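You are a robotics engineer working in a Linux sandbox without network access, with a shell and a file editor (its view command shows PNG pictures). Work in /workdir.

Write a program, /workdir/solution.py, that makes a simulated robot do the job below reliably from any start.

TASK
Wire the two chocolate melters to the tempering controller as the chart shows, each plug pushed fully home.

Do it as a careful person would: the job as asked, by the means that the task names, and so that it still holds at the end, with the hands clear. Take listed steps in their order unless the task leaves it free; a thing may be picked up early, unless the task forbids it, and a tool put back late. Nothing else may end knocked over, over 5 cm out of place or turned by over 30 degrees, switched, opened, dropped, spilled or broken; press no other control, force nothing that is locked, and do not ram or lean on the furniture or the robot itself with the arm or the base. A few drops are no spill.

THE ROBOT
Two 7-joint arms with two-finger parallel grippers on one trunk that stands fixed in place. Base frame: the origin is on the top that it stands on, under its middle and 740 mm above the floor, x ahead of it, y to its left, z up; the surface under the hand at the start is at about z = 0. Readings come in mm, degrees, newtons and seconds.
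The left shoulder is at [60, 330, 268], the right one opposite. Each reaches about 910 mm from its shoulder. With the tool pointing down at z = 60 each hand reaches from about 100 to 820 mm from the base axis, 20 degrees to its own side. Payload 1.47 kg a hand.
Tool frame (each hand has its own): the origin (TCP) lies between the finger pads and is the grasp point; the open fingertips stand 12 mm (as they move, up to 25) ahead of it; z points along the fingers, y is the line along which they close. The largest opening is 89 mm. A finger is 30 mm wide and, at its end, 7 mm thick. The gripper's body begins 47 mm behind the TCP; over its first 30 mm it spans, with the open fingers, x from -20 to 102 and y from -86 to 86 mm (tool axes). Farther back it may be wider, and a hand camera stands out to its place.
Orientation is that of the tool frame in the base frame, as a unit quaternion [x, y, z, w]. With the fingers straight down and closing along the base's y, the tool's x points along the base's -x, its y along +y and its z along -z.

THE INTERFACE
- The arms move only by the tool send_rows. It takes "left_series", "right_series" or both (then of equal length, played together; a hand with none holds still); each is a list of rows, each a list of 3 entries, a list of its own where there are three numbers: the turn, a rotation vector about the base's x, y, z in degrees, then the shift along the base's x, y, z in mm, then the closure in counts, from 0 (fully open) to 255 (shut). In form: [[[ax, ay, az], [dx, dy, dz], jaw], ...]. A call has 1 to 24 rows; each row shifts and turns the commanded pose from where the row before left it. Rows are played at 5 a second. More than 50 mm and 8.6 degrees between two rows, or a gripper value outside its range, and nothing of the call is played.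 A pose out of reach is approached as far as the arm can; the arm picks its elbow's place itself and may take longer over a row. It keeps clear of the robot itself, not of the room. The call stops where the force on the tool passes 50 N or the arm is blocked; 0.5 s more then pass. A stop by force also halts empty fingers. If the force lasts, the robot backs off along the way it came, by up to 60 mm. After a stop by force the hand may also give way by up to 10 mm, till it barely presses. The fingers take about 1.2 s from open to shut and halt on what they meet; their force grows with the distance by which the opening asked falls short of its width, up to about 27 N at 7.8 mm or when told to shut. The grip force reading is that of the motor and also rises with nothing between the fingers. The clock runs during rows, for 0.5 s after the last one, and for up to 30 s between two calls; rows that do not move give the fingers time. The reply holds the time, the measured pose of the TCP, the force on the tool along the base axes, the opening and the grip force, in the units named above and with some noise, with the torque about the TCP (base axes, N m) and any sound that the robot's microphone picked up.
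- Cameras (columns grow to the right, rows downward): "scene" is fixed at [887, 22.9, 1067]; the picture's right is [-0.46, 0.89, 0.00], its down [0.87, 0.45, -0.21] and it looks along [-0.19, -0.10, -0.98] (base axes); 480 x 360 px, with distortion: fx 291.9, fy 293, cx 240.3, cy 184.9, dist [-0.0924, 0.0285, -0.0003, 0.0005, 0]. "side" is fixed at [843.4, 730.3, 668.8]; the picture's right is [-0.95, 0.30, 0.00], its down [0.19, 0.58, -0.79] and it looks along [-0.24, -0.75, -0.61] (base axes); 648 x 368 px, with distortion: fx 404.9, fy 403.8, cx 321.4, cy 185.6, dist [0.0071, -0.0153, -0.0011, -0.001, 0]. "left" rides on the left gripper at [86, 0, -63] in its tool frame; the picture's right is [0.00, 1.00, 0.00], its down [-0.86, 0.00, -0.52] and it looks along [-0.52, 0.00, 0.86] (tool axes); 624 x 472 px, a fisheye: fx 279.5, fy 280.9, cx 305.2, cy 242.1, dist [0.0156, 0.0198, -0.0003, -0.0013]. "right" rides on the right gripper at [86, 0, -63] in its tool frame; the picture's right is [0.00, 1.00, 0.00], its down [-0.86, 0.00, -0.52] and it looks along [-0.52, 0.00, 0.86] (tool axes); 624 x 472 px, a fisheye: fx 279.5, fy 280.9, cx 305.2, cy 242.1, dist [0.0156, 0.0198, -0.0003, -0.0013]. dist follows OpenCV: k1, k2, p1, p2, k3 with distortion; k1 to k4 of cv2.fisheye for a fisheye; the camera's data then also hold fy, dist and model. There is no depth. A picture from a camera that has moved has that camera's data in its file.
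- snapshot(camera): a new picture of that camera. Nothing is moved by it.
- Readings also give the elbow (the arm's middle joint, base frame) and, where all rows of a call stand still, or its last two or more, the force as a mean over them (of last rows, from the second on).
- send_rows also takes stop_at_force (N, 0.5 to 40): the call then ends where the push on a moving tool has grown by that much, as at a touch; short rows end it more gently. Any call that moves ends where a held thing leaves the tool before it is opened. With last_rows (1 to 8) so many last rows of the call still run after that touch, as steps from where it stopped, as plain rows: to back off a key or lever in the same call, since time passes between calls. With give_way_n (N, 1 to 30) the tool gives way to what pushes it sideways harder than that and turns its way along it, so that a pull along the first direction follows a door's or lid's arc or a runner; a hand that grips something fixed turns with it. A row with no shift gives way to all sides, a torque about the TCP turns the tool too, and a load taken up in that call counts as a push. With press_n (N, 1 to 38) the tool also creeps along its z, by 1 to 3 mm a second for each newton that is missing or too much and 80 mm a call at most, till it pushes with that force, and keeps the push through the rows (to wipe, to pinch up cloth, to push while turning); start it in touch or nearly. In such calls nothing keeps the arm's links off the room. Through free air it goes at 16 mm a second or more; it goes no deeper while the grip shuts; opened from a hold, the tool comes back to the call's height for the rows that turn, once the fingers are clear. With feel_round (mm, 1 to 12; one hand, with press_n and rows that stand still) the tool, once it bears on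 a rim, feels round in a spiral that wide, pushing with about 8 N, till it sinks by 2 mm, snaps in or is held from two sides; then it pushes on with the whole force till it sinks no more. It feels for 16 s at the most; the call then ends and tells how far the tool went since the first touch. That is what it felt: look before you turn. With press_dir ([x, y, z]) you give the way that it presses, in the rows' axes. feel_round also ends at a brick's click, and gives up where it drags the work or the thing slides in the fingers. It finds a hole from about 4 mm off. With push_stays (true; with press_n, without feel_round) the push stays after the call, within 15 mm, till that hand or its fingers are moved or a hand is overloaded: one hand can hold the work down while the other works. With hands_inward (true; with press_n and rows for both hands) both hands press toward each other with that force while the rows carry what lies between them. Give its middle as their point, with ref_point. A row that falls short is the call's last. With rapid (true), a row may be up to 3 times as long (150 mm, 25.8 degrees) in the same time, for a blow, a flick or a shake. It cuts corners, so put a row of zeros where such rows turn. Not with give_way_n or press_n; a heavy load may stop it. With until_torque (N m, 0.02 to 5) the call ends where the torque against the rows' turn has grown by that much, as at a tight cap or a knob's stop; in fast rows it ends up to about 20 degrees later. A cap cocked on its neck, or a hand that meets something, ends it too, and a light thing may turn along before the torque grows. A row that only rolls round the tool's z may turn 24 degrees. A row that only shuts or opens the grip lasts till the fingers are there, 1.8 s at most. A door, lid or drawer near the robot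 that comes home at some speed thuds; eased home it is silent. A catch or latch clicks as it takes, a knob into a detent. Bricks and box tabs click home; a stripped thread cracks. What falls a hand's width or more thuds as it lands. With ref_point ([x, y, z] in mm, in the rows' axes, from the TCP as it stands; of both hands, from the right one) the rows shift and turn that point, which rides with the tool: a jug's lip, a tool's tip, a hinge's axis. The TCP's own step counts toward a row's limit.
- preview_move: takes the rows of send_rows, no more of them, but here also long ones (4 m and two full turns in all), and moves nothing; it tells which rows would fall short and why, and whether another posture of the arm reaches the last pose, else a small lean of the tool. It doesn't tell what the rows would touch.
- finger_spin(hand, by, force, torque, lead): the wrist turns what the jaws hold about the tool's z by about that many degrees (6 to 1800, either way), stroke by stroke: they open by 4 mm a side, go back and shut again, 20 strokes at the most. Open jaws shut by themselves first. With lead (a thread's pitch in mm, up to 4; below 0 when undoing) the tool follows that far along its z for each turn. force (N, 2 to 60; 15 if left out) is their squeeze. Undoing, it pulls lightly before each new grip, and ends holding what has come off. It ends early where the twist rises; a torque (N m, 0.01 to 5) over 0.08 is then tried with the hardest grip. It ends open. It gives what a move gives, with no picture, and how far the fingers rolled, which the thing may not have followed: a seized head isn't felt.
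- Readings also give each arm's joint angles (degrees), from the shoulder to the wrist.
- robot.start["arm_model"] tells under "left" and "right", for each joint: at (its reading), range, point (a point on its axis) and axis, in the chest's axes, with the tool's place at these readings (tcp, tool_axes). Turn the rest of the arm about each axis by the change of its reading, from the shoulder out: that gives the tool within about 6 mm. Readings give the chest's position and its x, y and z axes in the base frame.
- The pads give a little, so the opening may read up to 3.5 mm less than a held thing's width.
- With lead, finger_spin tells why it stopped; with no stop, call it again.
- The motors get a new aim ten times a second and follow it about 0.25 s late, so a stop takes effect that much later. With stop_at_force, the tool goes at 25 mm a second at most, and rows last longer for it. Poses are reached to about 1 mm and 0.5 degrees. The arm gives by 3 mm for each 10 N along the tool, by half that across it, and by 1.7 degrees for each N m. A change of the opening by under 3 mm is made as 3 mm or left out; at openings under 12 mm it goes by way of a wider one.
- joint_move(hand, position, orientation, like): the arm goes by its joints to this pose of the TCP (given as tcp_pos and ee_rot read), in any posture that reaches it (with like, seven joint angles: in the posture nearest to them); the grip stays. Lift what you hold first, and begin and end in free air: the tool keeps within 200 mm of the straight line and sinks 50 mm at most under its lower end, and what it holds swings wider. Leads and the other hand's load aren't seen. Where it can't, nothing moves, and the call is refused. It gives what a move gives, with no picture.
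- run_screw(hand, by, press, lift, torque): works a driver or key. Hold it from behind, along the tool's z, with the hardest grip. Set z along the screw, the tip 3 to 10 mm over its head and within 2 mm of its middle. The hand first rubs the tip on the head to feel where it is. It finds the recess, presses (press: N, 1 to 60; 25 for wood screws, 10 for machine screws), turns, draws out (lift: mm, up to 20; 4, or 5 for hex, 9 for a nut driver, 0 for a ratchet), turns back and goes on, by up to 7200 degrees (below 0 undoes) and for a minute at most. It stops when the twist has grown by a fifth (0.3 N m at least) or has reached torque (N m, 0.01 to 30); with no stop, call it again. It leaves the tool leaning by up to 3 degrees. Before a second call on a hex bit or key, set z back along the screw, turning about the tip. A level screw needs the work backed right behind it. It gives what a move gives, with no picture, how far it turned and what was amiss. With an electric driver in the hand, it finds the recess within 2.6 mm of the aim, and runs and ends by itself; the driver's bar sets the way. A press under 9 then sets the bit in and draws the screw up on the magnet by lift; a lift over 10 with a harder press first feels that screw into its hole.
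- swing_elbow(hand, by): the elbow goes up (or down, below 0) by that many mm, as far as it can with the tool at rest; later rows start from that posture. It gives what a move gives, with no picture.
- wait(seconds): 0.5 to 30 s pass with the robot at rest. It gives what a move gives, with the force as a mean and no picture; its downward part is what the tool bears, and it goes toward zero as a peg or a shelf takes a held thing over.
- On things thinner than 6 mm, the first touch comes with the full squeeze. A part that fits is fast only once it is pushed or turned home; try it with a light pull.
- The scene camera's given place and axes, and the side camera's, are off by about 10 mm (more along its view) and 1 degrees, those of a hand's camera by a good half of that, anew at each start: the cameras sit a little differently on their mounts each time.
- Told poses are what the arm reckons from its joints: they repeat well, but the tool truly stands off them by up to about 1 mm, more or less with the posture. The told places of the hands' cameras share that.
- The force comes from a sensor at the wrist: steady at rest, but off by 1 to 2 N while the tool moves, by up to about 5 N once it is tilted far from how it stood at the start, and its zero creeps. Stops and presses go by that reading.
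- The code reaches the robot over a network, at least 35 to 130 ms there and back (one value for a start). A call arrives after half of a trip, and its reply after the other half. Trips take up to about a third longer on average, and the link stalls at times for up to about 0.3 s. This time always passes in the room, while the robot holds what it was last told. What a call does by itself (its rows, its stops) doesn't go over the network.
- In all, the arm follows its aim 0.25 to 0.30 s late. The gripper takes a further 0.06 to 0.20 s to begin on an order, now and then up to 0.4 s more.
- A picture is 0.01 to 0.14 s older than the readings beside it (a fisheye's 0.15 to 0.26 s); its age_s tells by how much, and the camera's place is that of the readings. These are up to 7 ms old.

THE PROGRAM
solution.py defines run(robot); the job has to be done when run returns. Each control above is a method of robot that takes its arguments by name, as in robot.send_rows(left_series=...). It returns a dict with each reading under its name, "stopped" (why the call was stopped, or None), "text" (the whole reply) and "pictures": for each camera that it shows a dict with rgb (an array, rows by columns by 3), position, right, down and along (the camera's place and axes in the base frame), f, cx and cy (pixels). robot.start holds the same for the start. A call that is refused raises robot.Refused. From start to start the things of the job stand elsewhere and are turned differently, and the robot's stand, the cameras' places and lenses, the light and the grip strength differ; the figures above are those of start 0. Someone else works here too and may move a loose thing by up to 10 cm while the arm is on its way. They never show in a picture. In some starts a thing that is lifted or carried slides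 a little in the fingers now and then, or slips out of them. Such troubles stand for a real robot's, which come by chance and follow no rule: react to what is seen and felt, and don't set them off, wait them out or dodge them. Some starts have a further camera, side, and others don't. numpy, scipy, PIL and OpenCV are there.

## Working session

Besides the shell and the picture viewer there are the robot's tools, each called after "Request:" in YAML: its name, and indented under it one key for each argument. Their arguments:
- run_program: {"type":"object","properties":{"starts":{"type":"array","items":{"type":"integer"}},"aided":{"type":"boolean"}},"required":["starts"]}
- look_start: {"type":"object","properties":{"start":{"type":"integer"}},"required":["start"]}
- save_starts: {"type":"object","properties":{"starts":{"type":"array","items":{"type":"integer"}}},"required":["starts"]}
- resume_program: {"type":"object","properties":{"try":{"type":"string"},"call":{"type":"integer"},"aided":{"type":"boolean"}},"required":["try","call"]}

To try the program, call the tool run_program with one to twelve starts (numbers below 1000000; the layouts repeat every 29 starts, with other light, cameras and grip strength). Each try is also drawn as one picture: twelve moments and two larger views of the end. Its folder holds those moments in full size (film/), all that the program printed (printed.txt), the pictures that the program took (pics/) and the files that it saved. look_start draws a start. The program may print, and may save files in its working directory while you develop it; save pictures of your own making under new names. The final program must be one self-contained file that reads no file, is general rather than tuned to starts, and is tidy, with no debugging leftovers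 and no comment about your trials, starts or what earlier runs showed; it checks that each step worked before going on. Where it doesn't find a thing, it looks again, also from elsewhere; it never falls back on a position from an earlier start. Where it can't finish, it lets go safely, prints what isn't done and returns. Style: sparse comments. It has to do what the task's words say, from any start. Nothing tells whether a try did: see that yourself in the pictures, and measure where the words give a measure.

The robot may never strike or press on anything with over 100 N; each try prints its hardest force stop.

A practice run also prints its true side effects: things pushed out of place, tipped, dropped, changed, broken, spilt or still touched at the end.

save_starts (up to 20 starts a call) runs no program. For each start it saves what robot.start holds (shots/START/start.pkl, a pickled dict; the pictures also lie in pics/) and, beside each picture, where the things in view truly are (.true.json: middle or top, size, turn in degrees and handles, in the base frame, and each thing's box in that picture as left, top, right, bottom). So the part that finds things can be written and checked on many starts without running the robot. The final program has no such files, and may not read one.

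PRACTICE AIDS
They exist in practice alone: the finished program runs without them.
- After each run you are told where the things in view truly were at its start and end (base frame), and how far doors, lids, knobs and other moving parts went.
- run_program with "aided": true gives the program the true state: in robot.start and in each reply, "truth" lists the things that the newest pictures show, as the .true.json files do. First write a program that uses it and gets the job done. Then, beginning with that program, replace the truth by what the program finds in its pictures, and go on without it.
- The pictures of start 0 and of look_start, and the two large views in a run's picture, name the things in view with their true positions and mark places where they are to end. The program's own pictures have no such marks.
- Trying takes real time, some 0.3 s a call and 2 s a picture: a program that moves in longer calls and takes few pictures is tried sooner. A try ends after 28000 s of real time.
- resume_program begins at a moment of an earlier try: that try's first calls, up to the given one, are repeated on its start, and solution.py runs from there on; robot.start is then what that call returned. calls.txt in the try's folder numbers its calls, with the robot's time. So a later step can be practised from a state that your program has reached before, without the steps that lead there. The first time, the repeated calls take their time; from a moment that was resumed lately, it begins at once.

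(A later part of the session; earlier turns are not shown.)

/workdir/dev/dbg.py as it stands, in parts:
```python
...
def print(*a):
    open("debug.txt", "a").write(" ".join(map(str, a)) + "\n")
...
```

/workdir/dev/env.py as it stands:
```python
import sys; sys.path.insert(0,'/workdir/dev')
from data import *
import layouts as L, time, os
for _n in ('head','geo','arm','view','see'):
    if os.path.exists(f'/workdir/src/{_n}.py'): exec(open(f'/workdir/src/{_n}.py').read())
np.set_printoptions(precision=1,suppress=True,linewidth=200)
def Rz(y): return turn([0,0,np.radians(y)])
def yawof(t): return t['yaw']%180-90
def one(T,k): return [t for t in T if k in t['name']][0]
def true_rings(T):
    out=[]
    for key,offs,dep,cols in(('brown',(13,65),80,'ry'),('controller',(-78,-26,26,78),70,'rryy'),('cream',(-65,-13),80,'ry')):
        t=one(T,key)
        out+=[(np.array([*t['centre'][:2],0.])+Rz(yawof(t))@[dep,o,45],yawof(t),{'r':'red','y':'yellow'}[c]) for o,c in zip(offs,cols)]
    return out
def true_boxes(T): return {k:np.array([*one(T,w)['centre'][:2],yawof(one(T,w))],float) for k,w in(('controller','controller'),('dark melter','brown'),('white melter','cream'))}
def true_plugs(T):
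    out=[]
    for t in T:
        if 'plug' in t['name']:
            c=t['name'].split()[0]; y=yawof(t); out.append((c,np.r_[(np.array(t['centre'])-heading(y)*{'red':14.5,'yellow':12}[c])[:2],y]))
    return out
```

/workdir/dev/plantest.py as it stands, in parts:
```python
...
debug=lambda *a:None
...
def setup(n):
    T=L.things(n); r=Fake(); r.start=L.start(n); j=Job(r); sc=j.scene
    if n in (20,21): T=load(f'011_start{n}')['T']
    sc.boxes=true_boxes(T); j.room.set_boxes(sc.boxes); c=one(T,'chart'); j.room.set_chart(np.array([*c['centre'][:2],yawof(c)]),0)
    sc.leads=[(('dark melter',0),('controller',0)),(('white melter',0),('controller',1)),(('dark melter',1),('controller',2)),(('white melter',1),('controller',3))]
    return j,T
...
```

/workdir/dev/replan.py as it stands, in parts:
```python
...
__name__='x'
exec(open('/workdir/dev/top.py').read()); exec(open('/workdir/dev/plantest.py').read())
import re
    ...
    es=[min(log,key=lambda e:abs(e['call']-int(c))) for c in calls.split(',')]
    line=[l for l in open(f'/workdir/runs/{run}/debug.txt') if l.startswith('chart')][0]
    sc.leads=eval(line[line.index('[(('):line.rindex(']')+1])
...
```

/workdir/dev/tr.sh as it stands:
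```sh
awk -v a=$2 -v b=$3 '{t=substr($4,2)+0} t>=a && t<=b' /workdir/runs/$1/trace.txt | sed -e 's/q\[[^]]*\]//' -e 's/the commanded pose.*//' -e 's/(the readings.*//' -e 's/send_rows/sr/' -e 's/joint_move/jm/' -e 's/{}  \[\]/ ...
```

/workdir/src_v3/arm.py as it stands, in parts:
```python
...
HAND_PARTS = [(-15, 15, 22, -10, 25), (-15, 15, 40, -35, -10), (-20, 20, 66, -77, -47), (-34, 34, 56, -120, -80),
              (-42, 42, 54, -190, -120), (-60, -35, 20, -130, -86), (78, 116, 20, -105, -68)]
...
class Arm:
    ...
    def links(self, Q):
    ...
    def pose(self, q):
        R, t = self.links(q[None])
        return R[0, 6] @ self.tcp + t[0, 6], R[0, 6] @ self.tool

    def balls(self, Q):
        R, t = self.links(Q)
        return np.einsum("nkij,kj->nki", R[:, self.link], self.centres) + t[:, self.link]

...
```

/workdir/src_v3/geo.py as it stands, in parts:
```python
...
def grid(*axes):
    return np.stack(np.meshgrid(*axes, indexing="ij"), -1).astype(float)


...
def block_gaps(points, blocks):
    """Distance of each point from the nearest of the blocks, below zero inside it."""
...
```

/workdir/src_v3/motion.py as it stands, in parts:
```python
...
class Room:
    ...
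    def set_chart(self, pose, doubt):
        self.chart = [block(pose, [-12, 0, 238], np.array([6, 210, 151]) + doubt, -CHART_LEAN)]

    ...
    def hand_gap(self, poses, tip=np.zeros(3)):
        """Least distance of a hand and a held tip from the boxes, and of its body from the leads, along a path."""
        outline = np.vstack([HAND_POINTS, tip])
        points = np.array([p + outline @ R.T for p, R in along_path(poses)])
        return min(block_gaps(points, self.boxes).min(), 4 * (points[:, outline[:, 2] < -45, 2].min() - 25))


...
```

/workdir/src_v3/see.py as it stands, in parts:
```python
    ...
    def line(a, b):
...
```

```bash
cd /workdir/tmp; export OMP_NUM_THREADS=1 OPENBLAS_NUM_THREADS=1; cat > g1.py <<'EOF'
__name__='x'
exec(open('/workdir/dev/plantest.py').read())
np.set_printoptions(precision=1,suppress=True,linewidth=200)
import re
def rows(run):
    out=[]
    for l in open(f'/workdir/runs/{run}/trace.txt'):
        m=re.match(r'(\d+) (\w+) (\w+) t(\d+) \[(.*?)\] F\[(.*?)\] w(\S+) q\[(.*?)\]',l)
        out.append((int(m[1]),m[3],int(m[4]),np.array(eval(m[5])),np.radians(np.array(m[8].split(),float)),'leant' in l,float(m[7])))
    return out
for run,n,chart,calls in (('021_start1018',3,[279,-163,-4.4],(98,114,609,616,617,618,621,625)),('021_start1039',24,[234,-123,-2.4],(511,513,514))):
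    j,T=setup(n); j.room.set_chart(np.array(chart,float),0)
    for c,side,t,p,q,lean,w in rows(run):
        if c in calls:
            h=j.hands[side=='right']; B=h.arm.balls(q[None])[0]
            g=block_gaps(B,j.room.chart)-h.arm.radii
            pp,R=h.arm.pose(q)
            dense=np.vstack([grid(np.linspace(x0,x1,9), np.linspace(-y, y, 15), np.linspace(z0, z1, 9)).reshape(-1, 3) for x0, x1, y, z0, z1 in HAND_PARTS])
            gd=block_gaps(p+dense@R.T,j.room.boxes)
            print(c,lean,'chart gap %.0f ball %d'%(g.min(),g.argmin()),B[g.argmin()],'hand gap %.1f dense %.1f at'%(j.room.hand_gap([(p,R)]),gd.min()),dense[gd.argmin()],w)
# all gaps
import glob
for d in sorted(glob.glob('/workdir/runs/02[01]_*')):
    run=d.split('/')[-1]; n=int(run.split('start')[1])%29
    j,T=setup(n); line=[l for l in open(d+'/debug.txt') if l.startswith('chart')][0]
    j.room.set_chart(np.array(line[7:line.index(']')].split(),float),0)
    out=[]
    for c,side,t,p,q,lean,w in rows(run):
        h=j.hands[side=='right']; B=h.arm.balls(q[None])[0]; g=block_gaps(B,j.room.chart)-h.arm.radii
        if g.min()<8 or lean: out.append('%d:%.0f/b%d%s'%(c,g.min(),g.argmin(),'L'*lean))
    print(run,' '.join(out))
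EOF
python3 g1.py
```

```text
98 False chart gap 55 ball 9 [ 106.5 -421.2  348.1] hand gap 7.4 dense -2.3 at [ -5. -66. -47.] 24.0
114 False chart gap 58 ball 9 [ 106.1 -424.4  344.5] hand gap 7.4 dense -2.9 at [ -5. -66. -47.] 26.4
609 False chart gap 21 ball 10 [ 131.3 -376.2  415.3] hand gap -2.3 dense -2.3 at [-15. -40. -35.] 14.8
616 False chart gap 21 ball 10 [ 131.3 -376.2  415.3] hand gap -4.5 dense -4.5 at [-15. -40. -35.] 26.4
617 True chart gap -0 ball 10 [ 150.6 -382.2  402.1] hand gap 15.4 dense 15.4 at [-34.  56. -80.] 26.4
618 True chart gap -0 ball 10 [ 150.6 -382.2  402.1] hand gap 16.4 dense 16.4 at [-34.  56. -80.] 3.2
621 False chart gap 1 ball 10 [ 149.7 -383.8  402.1] hand gap 13.6 dense 13.6 at [-34.  56. -80.] 26.4
625 False chart gap 4 ball 10 [ 146.5 -379.9  405.6] hand gap 10.1 dense 10.1 at [-20.  66. -77.] 26.4
511 False chart gap 18 ball 8 [ 131.7 -378.3  292.9] hand gap 14.1 dense 14.1 at [ 78.  20. -68.] 15.4
513 False chart gap 20 ball 8 [ 130.9 -379.5  292.9] hand gap 19.2 dense 19.2 at [ 78.  -11.4 -68. ] 28.2
514 True chart gap 11 ball 9 [ 155.4 -391.8  331.1] hand gap 79.5 dense 79.5 at [ 15. -22.  25.] 28.2
020_start1016 
020_start1017 359:-3/b16 396:-12/b16 397:-7/b16 398:-11/b16
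020_start1019 258:3/b16 288:-1/b16
020_start1020 
020_start1021 
020_start1024 83:1/b16
020_start1026 
020_start1031 575:9/b9L
021_start1015 
021_start1018 73:7/b10 74:7/b10 75:7/b10 450:6/b16 595:8/b10 617:-0/b10L 618:-0/b10L 619:-0/b10 620:-0/b10 621:1/b10 622:3/b10 623:3/b10 624:3/b10 625:4/b10 626:5/b10 627:5/b10 628:5/b10 629:5/b10 630:8/b10 631:5/b10 632:5/b10 633:5/b10 634:7/b10
021_start1020 
021_start1022 
021_start1023 
021_start1025 
021_start1039 514:11/b9L 515:127/b5L
021_start1041 354:-8/b16
```

```bash
cd /workdir/tmp; export OMP_NUM_THREADS=1 OPENBLAS_NUM_THREADS=1; grep -E "^(35[7-9]|39[4-9]) " ../runs/020_start1017/trace.txt | cut -c1-150;  grep -E "^(35[2-5]) " ../runs/021_start1041/trace.txt | cut -c1-150; grep -E "^(57[3-6]) " ../runs/020_start1031/trace.txt | cut -c1-220; cat > g2.py <<'EOF'
src=open('g1.py').read()
exec(src[:src.index("for run,n,chart")])
import glob
for d in sorted(glob.glob('/workdir/runs/0[12]*_*')):
    run=d.split('/')[-1]; n=int(run.split('start')[1])%29
    try:
        line=[l for l in open(d+'/debug.txt') if l.startswith('chart')][0]; rr=rows(run)
    except Exception as e: continue
    j,T=setup(n); c=one(T,'chart'); 
    j.room.set_chart(np.array(line[7:line.index(']')].split(),float),0)
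    cen,ax,half=j.room.chart[0]; last=-9
    for c,side,t,p,q,lean,w in rr:
        h=j.hands[side=='right']; B=h.arm.balls(q[None])[0]; g=block_gaps(B,j.room.chart)-h.arm.radii
        k=g[:12].argmin()
        if (g[k]<17 or lean) and g[k]<60 and (c>last+6 or lean):
            last=c
            loc=(B[k]-cen)@ax; near=cen+ax@np.clip(loc,-half,half)
            R,t_=h.arm.links(q[None]); R0,t0=h.arm.links(np.radians([[0,0,0,180,0,0,0]]))
            pl=R0[0,1]@(R[0,1].T@(near-t_[0,1]))+t0[0,1]-h.arm.points[1]
            print(run,c,side[0],'LEAN' if lean else '    ','gap %.0f b%d'%(g[k],k),'chart',np.clip(loc,-half,half),'link',pl*[1,h.arm.inward,1],np.degrees(q[:4]))
EOF
python3 g2.py
```

```text
357 send_rows left t702 [608.9, -83.3, 31.7] F[-0.8, -0.7, 0.7] w14.8 q[ 20.  66.  35.  55. -31.  70.  48.] {'stop_at_force': 4}  []
358 send_rows left t704 [609.0, -83.2, 31.6] F[-0.7, -0.7, 0.6] w26.8 q[ 20.  66.  35.  55. -31.  70.  48.] {}  []
359 send_rows left t712 [606.9, -81.3, 215.0] F[-0.5, -0.2, 0.0] w26.8 q[33. 61. 12. 26. -9. 96. 39.] {'stop_at_force': 4}  []
394 send_rows left t768 [611.7, -98.8, 27.7] F[-0.3, -0.6, -0.1] w14.8 q[ 26.  68.  26.  47. -24.  72.  45.] {'stop_at_force': 4}  []
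395 send_rows left t770 [611.7, -98.8, 27.9] F[-0.6, -0.7, 0.1] w26.4 q[ 26.  68.  26.  47. -24.  72.  45.] {}  []
396 send_rows left t776 [610.2, -98.5, 164.8] F[-0.5, -0.7, 0.2] w26.4 q[ 33.  67.  22.  24. -18.  93.  41.] {'stop_at_force': 4}  ['left hand out of 
397 send_rows left t777 [610.2, -98.4, 164.7] F[-0.6, -0.6, 0.1] w38.4 q[ 32.  67.  22.  24. -19.  93.  41.] {}  []
398 send_rows left t779 [608.5, -96.7, 180.8] F[-0.6, -0.7, 0.5] w38.4 q[ 33.  66.  20.  23. -16.  94.  40.] {'stop_at_force': 4}  ['left hand out of 
399 joint_move left t780 [678.5, 68.5, 228.3] F[-0.5, -0.1, 0.5] w38.4 q[  6.  48.  33.  52. -20.  84.  33.] {}  []
352 send_rows left t681 [602.4, -226.9, 39.9] F[-0.3, 0.2, -1.0] w24.9 q[ 31.  72.  37.  48. -47.  53.  30.] {}  []
353 send_rows left t682 [602.5, -226.8, 45.5] F[-0.5, 0.7, -0.8] w24.9 q[ 31.  71.  37.  48. -47.  54.  30.] {}  []
354 send_rows left t690 [601.2, -224.8, 215.0] F[-0.3, 0.3, -0.7] w24.9 q[ 41.  68.  36.  21. -39.  77.  20.] {'stop_at_force': 4}  []
355 joint_move left t691 [673.5, -38.7, 258.9] F[-0.6, 0.5, -0.7] w24.9 q[ 13.  48.  36.  52. -28.  74.  23.] {}  []
573 send_rows right t950 [641.1, -227.3, 90.9] F[0.1, -0.6, 0.2] w14.1 q[ 122.  -64. -107.  108.  -47.   44.  -44.] {'stop_at_force': 6}  []
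574 send_rows right t956 [579.4, -102.0, 99.3] F[0.2, -0.7, 0.9] w14.1 q[ 161.  -42. -127.   98.  -35.   62.   46.] {'stop_at_force': 6}  []
575 send_rows right t959 [579.5, -102.1, 40.0] F[0.3, -0.6, 0.8] w0.0 q[ 163.  -47. -131.   99.  -40.   56.   49.] {'stop_at_force': 4} stopped in row 12 (right hand): the held thing left the tool; the commanded pose is 
576 send_rows right t960 [579.1, -101.9, 39.8] F[0.3, -0.4, 1.0] w11.8 q[ 163.  -47. -131.   99.  -40.   56.   49.] {}  []
015_start34 181 r      gap 16 b5 chart [  -6.  -210.   150.5] link [ 23.8  69.4 190.1] [26. 48. 13. 83.]
015_start34 320 r      gap 16 b5 chart [  -6.  -210.   150.5] link [ 23.8  69.4 190.1] [26. 48.  8. 80.]
015_start35 283 l      gap 17 b11 chart [  6. 210. 151.] link [ 20.   66.  210.8] [26. 52.  7. 58.]
015_start35 290 l      gap 14 b11 chart [  6.  210.  145.5] link [ 10.5  65.1 210.2] [26. 56.  7. 65.]
015_start35 305 l      gap 16 b11 chart [  6.  210.  141.5] link [ 10.   67.7 208.3] [25. 57.  9. 64.]
015_start35 325 l      gap 16 b11 chart [  6. 210. 151.] link [ 16.3  66.  211.1] [26. 53.  7. 66.]
015_start35 347 l      gap 16 b11 chart [  6. 210. 151.] link [ 16.3  66.  211.1] [26. 53. 13. 68.]
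015_start35 607 l      gap 16 b5 chart [ -6.  210.  140.2] link [ 20.4  81.2 192.9] [22. 53.  4. 66.]
015_start35 847 r      gap 12 b10 chart [  -6. -210.  151.] link [ 39.8  48.8 183.7] [22. 42. 13. 86.]
015_start35 893 r      gap 16 b6 chart [  -6. -210.  151.] link [ 44.   56.8 180.5] [19. 40. 17. 82.]
015_start35 900 r      gap 8 b11 chart [   6. -210.  151.] link [ 30.   50.4 195.3] [20. 46. 15. 85.]
015_start36 296 l      gap 15 b11 chart [  6. 210. 151.] link [ 13.9  65.3 207.9] [29. 53.  7. 77.]
015_start36 323 l      gap 14 b11 chart [  6. 210. 151.] link [ 21.8  62.3 208.1] [30. 51. 11. 75.]
015_start39 68 r      gap 15 b11 chart [   6.  -210.   119.4] link [  9.   66.9 210.2] [25. 64. 18. 56.]
015_start39 484 r      gap 15 b11 chart [   6. -210.  151.] link [ 16.9  64.6 216.7] [27. 54. 18. 58.]
020_start1026 727 r      gap 17 b5 chart [  -6. -210.  127.] link [ 17.3 123.3 181.8] [17. 56. 17. 60.]
020_start1026 734 r      gap 17 b5 chart [  -6.  -210.   102.3] link [  3.2  93.1 196.1] [26. 70. 13. 41.]
020_start1031 574 r      gap 12 b9 chart [  -6.  -210.   147.5] link [  1.8 -62.8 141.8] [ 161.  -42. -127.   98.]
020_start1031 575 r LEAN gap 9 b9 chart [  -6.  -210.   137.1] link [  3.2 -60.6 138.4] [ 163.  -47. -131.   99.]
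021_start1015 220 r      gap 14 b5 chart [  -6. -210.  151.] link [ 40.3 100.8 177.2] [ 19.  40.  10. 103.]
021_start1015 227 r      gap 11 b11 chart [   6.  -210.   149.4] link [ 10.5  62.4 205.8] [31. 54.  7. 80.]
021_start1018 73 r      gap 7 b10 chart [  -6.  -102.2  151. ] link [ 40.5 -40.2 184.2] [ 41.  42. -16. 100.]
021_start1018 80 r      gap 9 b10 chart [  -6.  -190.2  151. ] link [ 60.4   3.9 164.3] [ -9.  31. -12. 109.]
021_start1018 276 r      gap 12 b10 chart [  -6.  -116.9  151. ] link [ 51.2 -37.8 176. ] [ 36.  37. -19. 102.]
021_start1018 283 r      gap 14 b10 chart [ -6.  -98.5 151. ] link [ 43.5 -48.4 183.2] [ 45.  41. -21.  97.]
021_start1018 573 r      gap 15 b10 chart [  -6. -210.  151.] link [  8.5 -66.2 163.9] [ 136.  -51. -132.   94.]
021_start1018 595 r      gap 8 b10 chart [  -6. -210.  151.] link [-46.7 -37.1 166.7] [ 149.  -35. -130.  111.]
021_start1018 607 r      gap 9 b10 chart [  -6. -210.  151.] link [-50.1 -34.7 166.2] [ 150.  -34. -132.  115.]
021_start1018 617 r LEAN gap -0 b10 chart [  -6. -210.  151.] link [-38.4 -34.7 169.3] [ 150.  -38. -131.  112.]
021_start1018 618 r LEAN gap -0 b10 chart [  -6. -210.  151.] link [-38.4 -34.7 169.3] [ 150.  -38. -131.  111.]
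021_start1018 625 r      gap 4 b10 chart [  -6. -210.  151.] link [-44.3 -34.7 167.8] [ 150.  -36. -131.  114.]
021_start1018 632 r      gap 5 b10 chart [  -6. -210.  151.] link [-43.8 -37.1 167.4] [ 149.  -36. -131.  114.]
021_start1018 639 r      gap 9 b10 chart [  -6. -210.  151.] link [-46.1 -39.4 166.3] [ 148.  -35. -129.  113.]
021_start1022 80 l      gap 17 b5 chart [ -6.  210.  140.9] link [ 19.3  72.2 192.4] [28. 53.  8. 77.]
021_start1022 234 l      gap 16 b11 chart [  6. 210. 151.] link [ 24.9  62.8 207.1] [30. 50. 13. 78.]
021_start1022 324 l      gap 16 b5 chart [ -6. 210. 151.] link [ 41.9 100.7 178.6] [18. 40.  1. 92.]
021_start1025 68 r      gap 16 b11 chart [   6.  -210.   119.4] link [  9.1  67.8 210.6] [25. 64. 18. 55.]
021_start1039 45 r      gap 11 b9 chart [  -6.  -210.   145.7] link [ 15.8 -61.5 128.5] [ 141.  -43. -103.   98.]
021_start1039 514 r LEAN gap 11 b9 chart [  -6.  -210.   106.4] link [ 14.  -60.  114.8] [147. -61. -89.  84.]
```

```bash
cd /workdir; grep -vE "^   way|sorted" runs/021_start1023/debug.txt | cut -c1-200 | sed -n 8,125p
```

```text
  hover [689.   -8.   -9.8] q0.96 moved [ 0.7 -0.7  0.4] err [-1.  0.  0. -0.]
  slide [0. 0.] 0.00 0.00 2
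survey call 78 views 2 home 0 entered 0 real 290 cpu 27
    d0 [ 633. -380.    1.] | c0 [ 635. -230.   -0.] | w0 [634. 127. -10.] | c1 [ 665. -160.   36.] | d1 [ 714. -102.   36.] | c2 [656.  58.  30.] | w1 [626. 346.   4.] | c3 [640. 198.   6.]
== ('white melter', 0) 130.70
  hover [633.3 126.3  -9.4] q0.92 moved [-0.9 -0.3  0.4] err [-1.  1.  0.  0.]
  grip left 23 3 0 0 gap 31 meets 0 [633. 126.  -9.] socket cpu 29
  hover [634.3 126.3  -8.9] q0.90 moved [1.  0.  0.4] err [-2.  1.  0. -0.]
  slide [0. 0.] 0.00 0.00 2
  hold 27.00 34.00 1.00
  touch 9.94 9.50
  felt 6.79 [6.8 0.4 0.9]
  pushed True 21.25 -0.32 [21.4  2.3  7.1] [-11.5   0.   33.7]
survey call 132 views 2 home 1 entered 1 real 508 cpu 34
    d0 [ 633. -380.    0.] | c0 [ 635. -230.   -1.] | c1 [ 666. -161.   36.] | d1 [ 714. -102.   38.] | c2 [656.  57.  31.] | w1 [626. 346.   4.] | c3 [640. 198.   5.]
== ('controller', 1) 219.80
  hover [ 665.2 -161.4   36.9] q0.93 moved [-0.5 -0.5  1.3] err [ 0. -0.  0. -1.]
  grip right 23 3 0 0 gap 28 meets 0 [ 665. -161.   37.] socket cpu 38
  hover [ 666.1 -160.7   37.3] q0.90 moved [0.9 0.7 0.4] err [-1. -1.  0. -1.]
  slide [0. 0.] 0.00 0.00 2
  hold 46.00 48.00 4.92
  touch 10.04 9.50
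  felt 3.94 [ 3.9 -1.6  0.7]
  pushed True 13.90 -1.36 [13.9 -3.8  6.7] [-4.3 -2.2 29.7]
  box moved controller [479.8 -74.7  -0.1] [478.3 -76.2  -1.4]
survey call 180 views 2 home 2 entered 2 real 761 cpu 42
    d0 [ 633. -380.   -0.] | c0 [ 635. -230.   -2.] | d1 [ 690. -108.   60.] | c2 [656.  58.  30.] | w1 [626. 346.   5.] | c3 [640. 197.   6.]
== ('controller', 0) 309.10
  grip right 23 10 0 -15 gap 30 meets 0 [ 635. -230.   -2.] socket cpu 43
  hover [ 634.7 -230.2   -1.3] q0.86 moved [-0.4  0.   0.4] err [-0. -1.  0.  0.]
  slide [0. 0.] 0.00 0.00 2
  hold 32.00 35.00 6.83
  touch 7.22 9.50
  felt -0.05 [-0.1 -0.9 -0.2]
  pushed True 14.25 -4.56 [14.2 -2.1  1.7] [-4.8  0.9 30.9]
  box moved controller [478.3 -76.2  -1.4] [476.1 -76.7  -2.9]
survey call 225 views 2 home 3 entered 3 real 992 cpu 48
    d0 [ 633. -385.   30.] | d1 [ 687. -110.   59.] | c2 [657.  57.  31.] | w1 [625. 346.   4.] | c3 [640. 198.   5.]
== ('dark melter', 0) 401.00
  grip right 23 10 0 0 gap 27 meets 0 [ 633. -385.   30.] socket cpu 49
  hover [ 633.5 -385.2   28.7] q0.82 moved [ 0.4  0.2 -1.8] err [-1. -1.  0.  0.]
  slide [0. 0.] 0.00 0.00 2
  hold 28.00 28.00 3.92
  touch 11.50 9.50
  felt 5.27 [ 5.3 -1.8  2. ]
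  pushed True 18.31 -0.85 [18.4 -0.2  6.7] [-7.9 -1.2 33.1]
survey call 274 views 2 home 4 entered 4 real 1251 cpu 53
    d1 [ 687. -110.   60.] | c2 [656.  58.  30.] | w1 [626. 346.   5.] | c3 [640. 198.   6.]
== ('dark melter', 1) 493.90
  hover [ 685.8 -111.3   57.6] q0.80 moved [-1.7 -1.4 -2.1] err [ 1.  0. -0.  2.]
  grip right -3 3 40 0.0 gap 63 meets 3 [ 686. -111.   58.] [ 639. -224.   27.] cpu 58
  hover [ 687.7 -110.4   62.3] q0.50 moved [1.9 0.9 4.7] err [-0. -1. -0. -2.]
  slide [ 15. -30.] 41.37 0.00 2
survey call 309 views 4 home 4 entered 4 real 1458 cpu 64
    d1 [ 645. -229.   23.] | c2 [649.  65.  10.] | w1 [625. 346.   6.] | c3 [640. 197.   6.]
== ('dark melter', 1) 561.70
  hover [ 645.3 -229.8   23.6] q0.95 moved [-0.2 -0.5  0.4] err [ 1.  0. -0. -1.]
  grip right 23 10 0 0 gap 24 meets 0 [ 645. -230.   24.] socket cpu 68
  hover [ 646.  -229.    22.7] q0.92 moved [ 0.7  0.9 -0.9] err [-0. -1. -0.  0.]
  slide [0. 0.] 0.00 0.00 2
  hold 25.00 25.00 1.00
  touch 14.28 14.00
  felt -5.91 [-5.9  0.8  4.9]
  pushed False 1.52 -5.91 [ 1.5  0.3 -0.2] [-0.3  0.1  0.4]
  boot 7 0.00
  boot 2 0.00
  boot -3 0.00
  boot -8 0.00
dark melter, socket 2: the plug's boot was not found
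survey call 369 views 2 home 4 entered 4 real 1778 cpu 71
    d1 [ 573. -255.    5.] | c2 [642.  81. -24.] | w1 [626. 346.   6.] | c3 [640. 198.   6.]
== ('dark melter', 1) 675.10
  hover [ 572.5 -254.5    4.2] q0.89 moved [-0.4  0.  -0.4] err [ 0. -0. -0.  1.]
  grip right 56.0 3 0 0.0 gap 58 meets 0 [ 573. -255.    4.] DRAG [61. 35.  0.] cpu 112
  dragging 2.40 [ 626.5 -245.2   26.9]
survey call 394 views 2 home 4 entered 4 real 1969 cpu 115
    d1 [ 636. -238.   12.] | c2 [632.  88. -20.] | w1 [626. 346.   4.] | c3 [640. 198.   6.]
== ('controller', 2) 749.40
  hover [631.7  87.2 -18.9] q0.29 moved [-0.5 -0.7  1.3] err [-0.  1. -0. -0.]
  grip right 200.0 18 0 0.0 gap 23 meets 15 [632.  87. -19.] DRAG [ 50. -87.   0.] cpu 125
  dragging 5.30 [729.2 -44.8  28.2]
  !! send_rows right 784.5 stopped in row 1 (right hand): the held thing left the tool; the commanded pose is now the measured one []
  caught [747.4 -78.4 127.6] [-4.   1.6 -0.7]
survey call 426 views 2 home 4 entered 4 real 2154 cpu 128
    d1 [ 630. -244.    5.] | c2 [639.  96. -42.] | w1 [626. 346.   5.] | c3 [640. 198.   5.]
== ('controller', 2) 814.70
  hover [638.8  96.1 -41.6] q0.94 moved [-0.5  0.   0. ] err [ 0.  1. -0. -0.]
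  grip left -3 3 0 0.0 gap 56 meets 31 [639.  96. -42.] DRAG [20. 35.  0.] cpu 138
  hover [640.2  95.9 -41.6] q0.95 moved [ 1.4 -0.2  0. ] err [-1.  1. -0. -0.]
  dragging 12.40 [639.   96.3  28.9]
survey call 452 views 2 home 4 entered 4 real 2270 cpu 141
    d1 [ 630. -246.   20.] | c2 [649. 143. -52.] | w1 [626. 346.   6.] | c3 [640. 198.   5.]
== ('controller', 2) 864.60
  hover [648.8 142.4 -52.2] q0.95 moved [-0.5 -0.3 -0.4] err [-0.  1. -0.  0.]
  grip left 23 3 0 0 gap 23 meets 1 [649. 142. -52.] socket cpu 144
  hover [650.4 142.4 -53.6] q0.93 moved [ 1.6  0.  -1.3] err [-1.  1. -0.  2.]
  slide [  0. -15.] 1.27 0.00 2
  hold 26.00 43.00 1.00
  touch 12.91 14.00
  felt 5.23 [ 5.2 -0.8  0.3]
  pushed True 8.74 -0.59 [8.9 2.8 5.4] [-4.   1.1 30.2]
survey call 505 views 2 home 5 entered 5 real 2447 cpu 147
    d1 [ 630. -246.   24.] | w1 [625. 346.   5.] | c3 [640. 198.   6.]
== ('dark melter', 1) 952.60
  hover [ 629.1 -245.5   23.1] q0.95 moved [-1.   0.  -1.3] err [ 1. -0. -0.  1.]
  grip right 23 3 0 0 gap 17 meets 0 [ 629. -246.   23.] socket cpu 150
  hover [ 630.  -245.3   23.6] q0.93 moved [0.9 0.2 0.4] err [ 0. -0. -0.  0.]
  slide [0. 0.] 0.00 0.00 2
  hold 17.00 19.00 1.00
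  touch 7.85 14.00
  pushed True 8.97 -0.32 [9.  0.1 5.4] [-3.9 -0.4 33.3]
survey call 558 views 2 home 6 entered 6 real 2642 cpu 151
    w1 [625. 346.   4.] | c3 [640. 198.   6.]
== ('controller', 3) 1035.50
  grip left 23 3 0 -15 gap 19 meets 0 [640. 198.   6.] socket cpu 153
  hover [640.2 197.9   6. ] q0.95 moved [0.4 0.2 0.4] err [-1. -0. -0.  0.]
  slide [0. 0.] 0.00 0.00 2
  hold 22.00 29.00 6.83
```

```bash
cd /workdir; sed -i 's/cut -c1-150/cut -c1-${4:-150}/' dev/tr.sh; bash dev/tr.sh 021_start1023 585 665 330; grep -h "felt" runs/02[01]*/debug.txt | awk '{$1="";print}' | sort -n | tr '\n' '|'
```

```text
321 sr right t586 [667 -220.5 29.3] F[0.7 0.8 0.2] w24.0  {'saf': 6}  []
322 sr right t588 [667 -220.5 29.3] F[0.1 0.2 -0.6] w12.1  
323 sr right t589 [667 -220.5 29.3] F[0.2 0.3 -0.6] w12.1  
324 sr right t592 [666 -219.8 90.3] F[0.2 0.3 -0.7] w12.1  {'saf': 5}  []
325 sr right t595 [618 -226.9 89.9] F[0.3 0.3 -0.5] w12.1  {'saf': 5}  []
326 sr right t596 [602 -227.6 68.1] F[0.0 0.7 -0.5] w12.1  {'saf': 6}  []
327 jm left t598 [427 35.8 230.6] F[-0.5 0.1 0.4] w0.0  
328 jm left t600 [441 -95.9 220.2] F[-0.5 0.0 0.3] w0.0  
329 jm left t602 [410 -237.0 217.8] F[-0.8 -0.1 0.0] w0.0  
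330 sr left t603 [410 -236.4 176.3] F[-0.6 -0.2 0.2] w0.0  
331 sr left t604 [410 -236.3 176.1] F[-0.7 0.0 0.4] w0.0  
332 sr left t607 [411 -236.9 158.2] F[-1.1 0.2 1.2] w0.0  {'saf': 4} stopped in row 10 (left hand): changed; 
333 sr left t608 [410 -236.6 158.3] F[0.1 -0.3 12.4] w0.0  
334 sr left t609 [411 -236.2 158.4] F[-1.8 1.9 26.2] w0.0  
335 sr left t610 [410 -236.0 158.4] F[-1.7 1.5 32.4] w0.0  
336 sr right t611 [602 -227.1 68.2] F[0.2 0.3 -0.5] w12.1  
337 sr right t613 [594 -227.5 67.0] F[0.9 0.4 -0.3] w12.1  {'saf': 3} stopped in row 5 (right hand): changed; 
338 sr right t629 [573 -229.4 72.2] F[1.7 0.6 -0.7] w12.1  {'press_n': 6 'feel_round': 7} stopped in row 3 (right hand): it sank and bears again or is held from two sides; 
339 sr right t630 [573 -229.5 72.2] F[0.5 0.9 -0.2] w26.0  
340 sr right t633 [608 -226.5 60.2] F[0.2 0.6 -0.4] w26.0  {'saf': 6}  []
341 sr right t634 [607 -226.5 59.9] F[0.2 0.6 -0.2] w0.0  
342 sr right t635 [607 -226.5 59.9] F[0.0 0.6 -0.2] w0.0  
343 sr right t637 [607 -226.5 59.9] F[0.3 0.4 -0.3] w26.0  
344 sr right t638 [602 -227.9 59.6] F[0.2 0.5 -0.2] w26.0  {'saf': 6}  []
345 sr right t639 [602 -228.0 59.5] F[0.4 0.4 -0.4] w0.0  
346 sr right t640 [602 -228.0 59.5] F[0.4 0.5 -0.4] w0.0  
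347 sr right t642 [602 -228.0 59.5] F[0.3 0.6 -0.2] w26.0  
348 sr right t643 [597 -227.3 59.6] F[0.5 0.1 -0.6] w26.0  {'saf': 6}  []
349 sr right t644 [597 -227.7 59.5] F[0.3 0.4 -0.4] w0.0  
350 sr right t645 [597 -227.7 59.5] F[0.3 0.5 -0.7] w0.0  
351 sr right t646 [597 -227.6 59.5] F[0.4 0.2 -0.5] w26.0  
352 sr right t647 [592 -228.5 59.1] F[0.2 0.5 -0.5] w26.0  {'saf': 6}  []
353 sr right t649 [592 -228.5 59.1] F[0.1 0.3 -0.3] w0.0  
354 sr right t650 [592 -228.5 59.1] F[0.4 0.4 -0.7] w0.0  
355 sr left t651 [410 -235.6 233.6] F[-0.7 -0.3 0.2] w0.0  
356 jm left t653 [408 -126.3 172.4] F[-0.5 0.2 0.3] w0.0  
357 jm left t655 [468 -2.1 195.7] F[-0.7 0.1 0.5] w0.0  
358 jm left t657 [488 120.1 224.9] F[-0.6 0.1 0.2] w0.0  
359 jm left t659 [474 228.3 255.3] F[-0.5 0.1 0.4] w0.0  
360 jm left t661 [540 351.6 329.4] F[-0.6 0.1 0.5] w0.0  
361 sr right t663 [592 -229.0 59.0] F[0.3 0.6 -0.7] w26.0  
362 sr right t663 [592 -228.7 65.4] F[0.2 0.5 -0.6] w26.0  

 -5.91 [-5.9 0.8 4.9]| -3.58 [-3.6 -0.9 2.5]| -2.38 [-2.4 4.5 -0.7]| -0.94 [-0.9 0.4 -0.4]| -0.31 [-0.3 -3.8 1.9]| -0.05 [-0.1 -0.9 -0.2]| 0.00 [0. 1.4 0.6]| 0.06 [ 0.1 -4.2 -0.6]| 0.67 [0.7 1.4 0.3]| 0.92 [ 0.9 -1.6 0.3]| 1.13 [ 1.1 -4.9 0.8]| 1.21 [ 1.2 -2.9 0.6]| 1.27 [ 1.3 -3.5 0.5]| 1.30 [1.3 1.7 1.3]| 1.36 [ 1.4 -3.2 2.2]| 1.53 [ 1.5 -1.9 3.7]| 1.73 [ 1.7 -3.2 1.1]| 1.73 [ 1.7 -4.3 1.7]| 1.85 [ 1.8 -1.4 0.3]| 1.91 [ 1.9 -2.8 0. ]| 1.95 [ 1.9 1.8 -0.5]| 1.96 [ 2. -2.1 0.1]| 2.11 [ 2.1 0.2 -0.1]| 2.16 [ 2.2 -2.2 0.8]| 2.18 [ 2.2 -0.1 -0.1]| 2.18 [ 2.2 -2.3 2.3]| 2.20 [ 2.2 -1.4 -0.5]| 2.22 [ 2.2 -4.6 0.5]| 2.23 [ 2.2 -0.6 0.5]| 2.24 [ 2.2 -2. 0.4]| 2.43 [ 2.4 -3.8 2.4]| 2.50 [ 2.5 -4. 2.6]| 2.51 [ 2.5 1. -0. ]| 2.62 [2.6 1.4 0.3]| 2.69 [ 2.7 -3.8 -0.2]| 2.74 [ 2.7 -6.6 1.4]| 2.80 [2.8 1.6 1. ]| 2.84 [ 2.8 -1.6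 0.1]| 2.84 [2.8 2.3 1.7]| 2.85 [ 2.8 -1.6 0.9]| 2.85 [2.9 0.1 0.2]| 2.94 [ 2.9 -2.3 2.5]| 2.99 [ 3. -1.2 0.5]| 3.13 [ 3.1 -1.1 -0.9]| 3.16 [3.2 2.2 1.9]| 3.26 [ 3.3 -3.7 0.1]| 3.30 [3.3 0.5 0.5]| 3.38 [ 3.4 -3.8 0.2]| 3.40 [ 3.4 -2.5 2.3]| 3.58 [3.6 0.4 1.1]| 3.71 [ 3.7 -0.2 -0.5]| 3.76 [ 3.8 1.3 -1.8]| 3.76 [3.8 0.8 0.5]| 3.87 [ 3.9 -2.7 -0.5]| 3.94 [ 3.9 -1.6 0.7]| 3.99 [ 4. -1.6 -1.2]| 3.99 [ 4. -3.1 -1.2]| 4.16 [ 4.2 -1.2 -0.5]| 4.18 [4.2 0.1 1.4]| 4.20 [4.2 0.1 1.4]| 4.22 [4.2 0.4 0.1]| 4.24 [4.2 5.1 0.3]| 4.25 [ 4.2 -0.9 1.8]| 4.29 [ 4.3 -0.4 0.1]| 4.37 [ 4.4 -0.8 -0.3]| 4.38 [ 4.4 0.4 -0.3]| 4.39 [ 4.4 -2.3 2.4]| 4.42 [4.4 1.3 1.3]| 4.46 [ 4.5 -1.9 0.9]| 4.48 [ 4.5 1.4 -0.9]| 4.52 [ 4.5 0.4 -0. ]| 4.59 [4.6 0.8 1.5]| 4.62 [ 4.6 1.2 -0.1]| 4.64 [ 4.6 -0.9 0.5]| 4.68 [ 4.7 2.9 -0.8]| 4.70 [ 4.7 -1.2 0.3]| 4.72 [ 4.7 -0.3 0.4]| 4.82 [ 4.8 -0.5 -0.6]| 4.84 [4.8 0.3 0.2]| 4.85 [ 4.9 -0.1 -0.4]| 4.95 [ 5. -2.3 0.2]| 5.14 [ 5.1 -2.3 -0.6]| 5.14 [5.1 1. 1.6]| 5.23 [ 5.2 -0.8 0.3]| 5.23 [5.2 0.2 0.3]| 5.27 [ 5.3 -1.8 2. ]| 5.28 [ 5.3 0.7 -0.2]| 5.38 [5.4 2.3 0.6]| 5.43 [ 5.4 -0.6 0.4]| 5.47 [ 5.5 -3.6 0.7]| 5.48 [ 5.5 2.3 -0.9]| 5.49 [ 5.5 0.1 -1. ]| 5.52 [5.5 0.1 3.8]| 5.58 [ 5.6 0.3 -0. ]| 5.58 [5.6 0.5 1.3]| 5.86 [ 5.9 -1.3 2.4]| 5.87 [ 5.9 -0.5 1.3]| 5.88 [ 5.9 -1. -2.3]| 5.92 [ 5.9 -2.5 3.8]| 6.01 [ 6. -2.7 0.4]| 6.33 [6.3 1.4 0.8]| 6.41 [6.4 0.4 0. ]| 6.55 [ 6.5 -0.7 0.6]| 6.73 [ 6.7 -0.4 0.8]| 6.79 [6.8 0.4 0.9]| 6.80 [6.8 1.1 1.9]| 6.81 [ 6.8 0. -0.4]| 6.83 [ 6.8 -0.2 0.7]| 6.88 [6.9 1.8 0.3]| 7.24 [ 7.2 -0.5 1.9]| 7.50 [ 7.5 -0.2 3.7]| 8.21 [8.2 0.3 5. ]| 8.25 [8.3 1.4 6.5]| 8.58 [ 8.6 -0.6 -0.5]| 8.61 [ 8.6 -0.4 0. ]| 9.53 [ 9.5 -0.3 0.8]| 9.78 [ 9.8 -0.6 -4.7]| 10.77 [10.8 -1.3 4.6]|
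```

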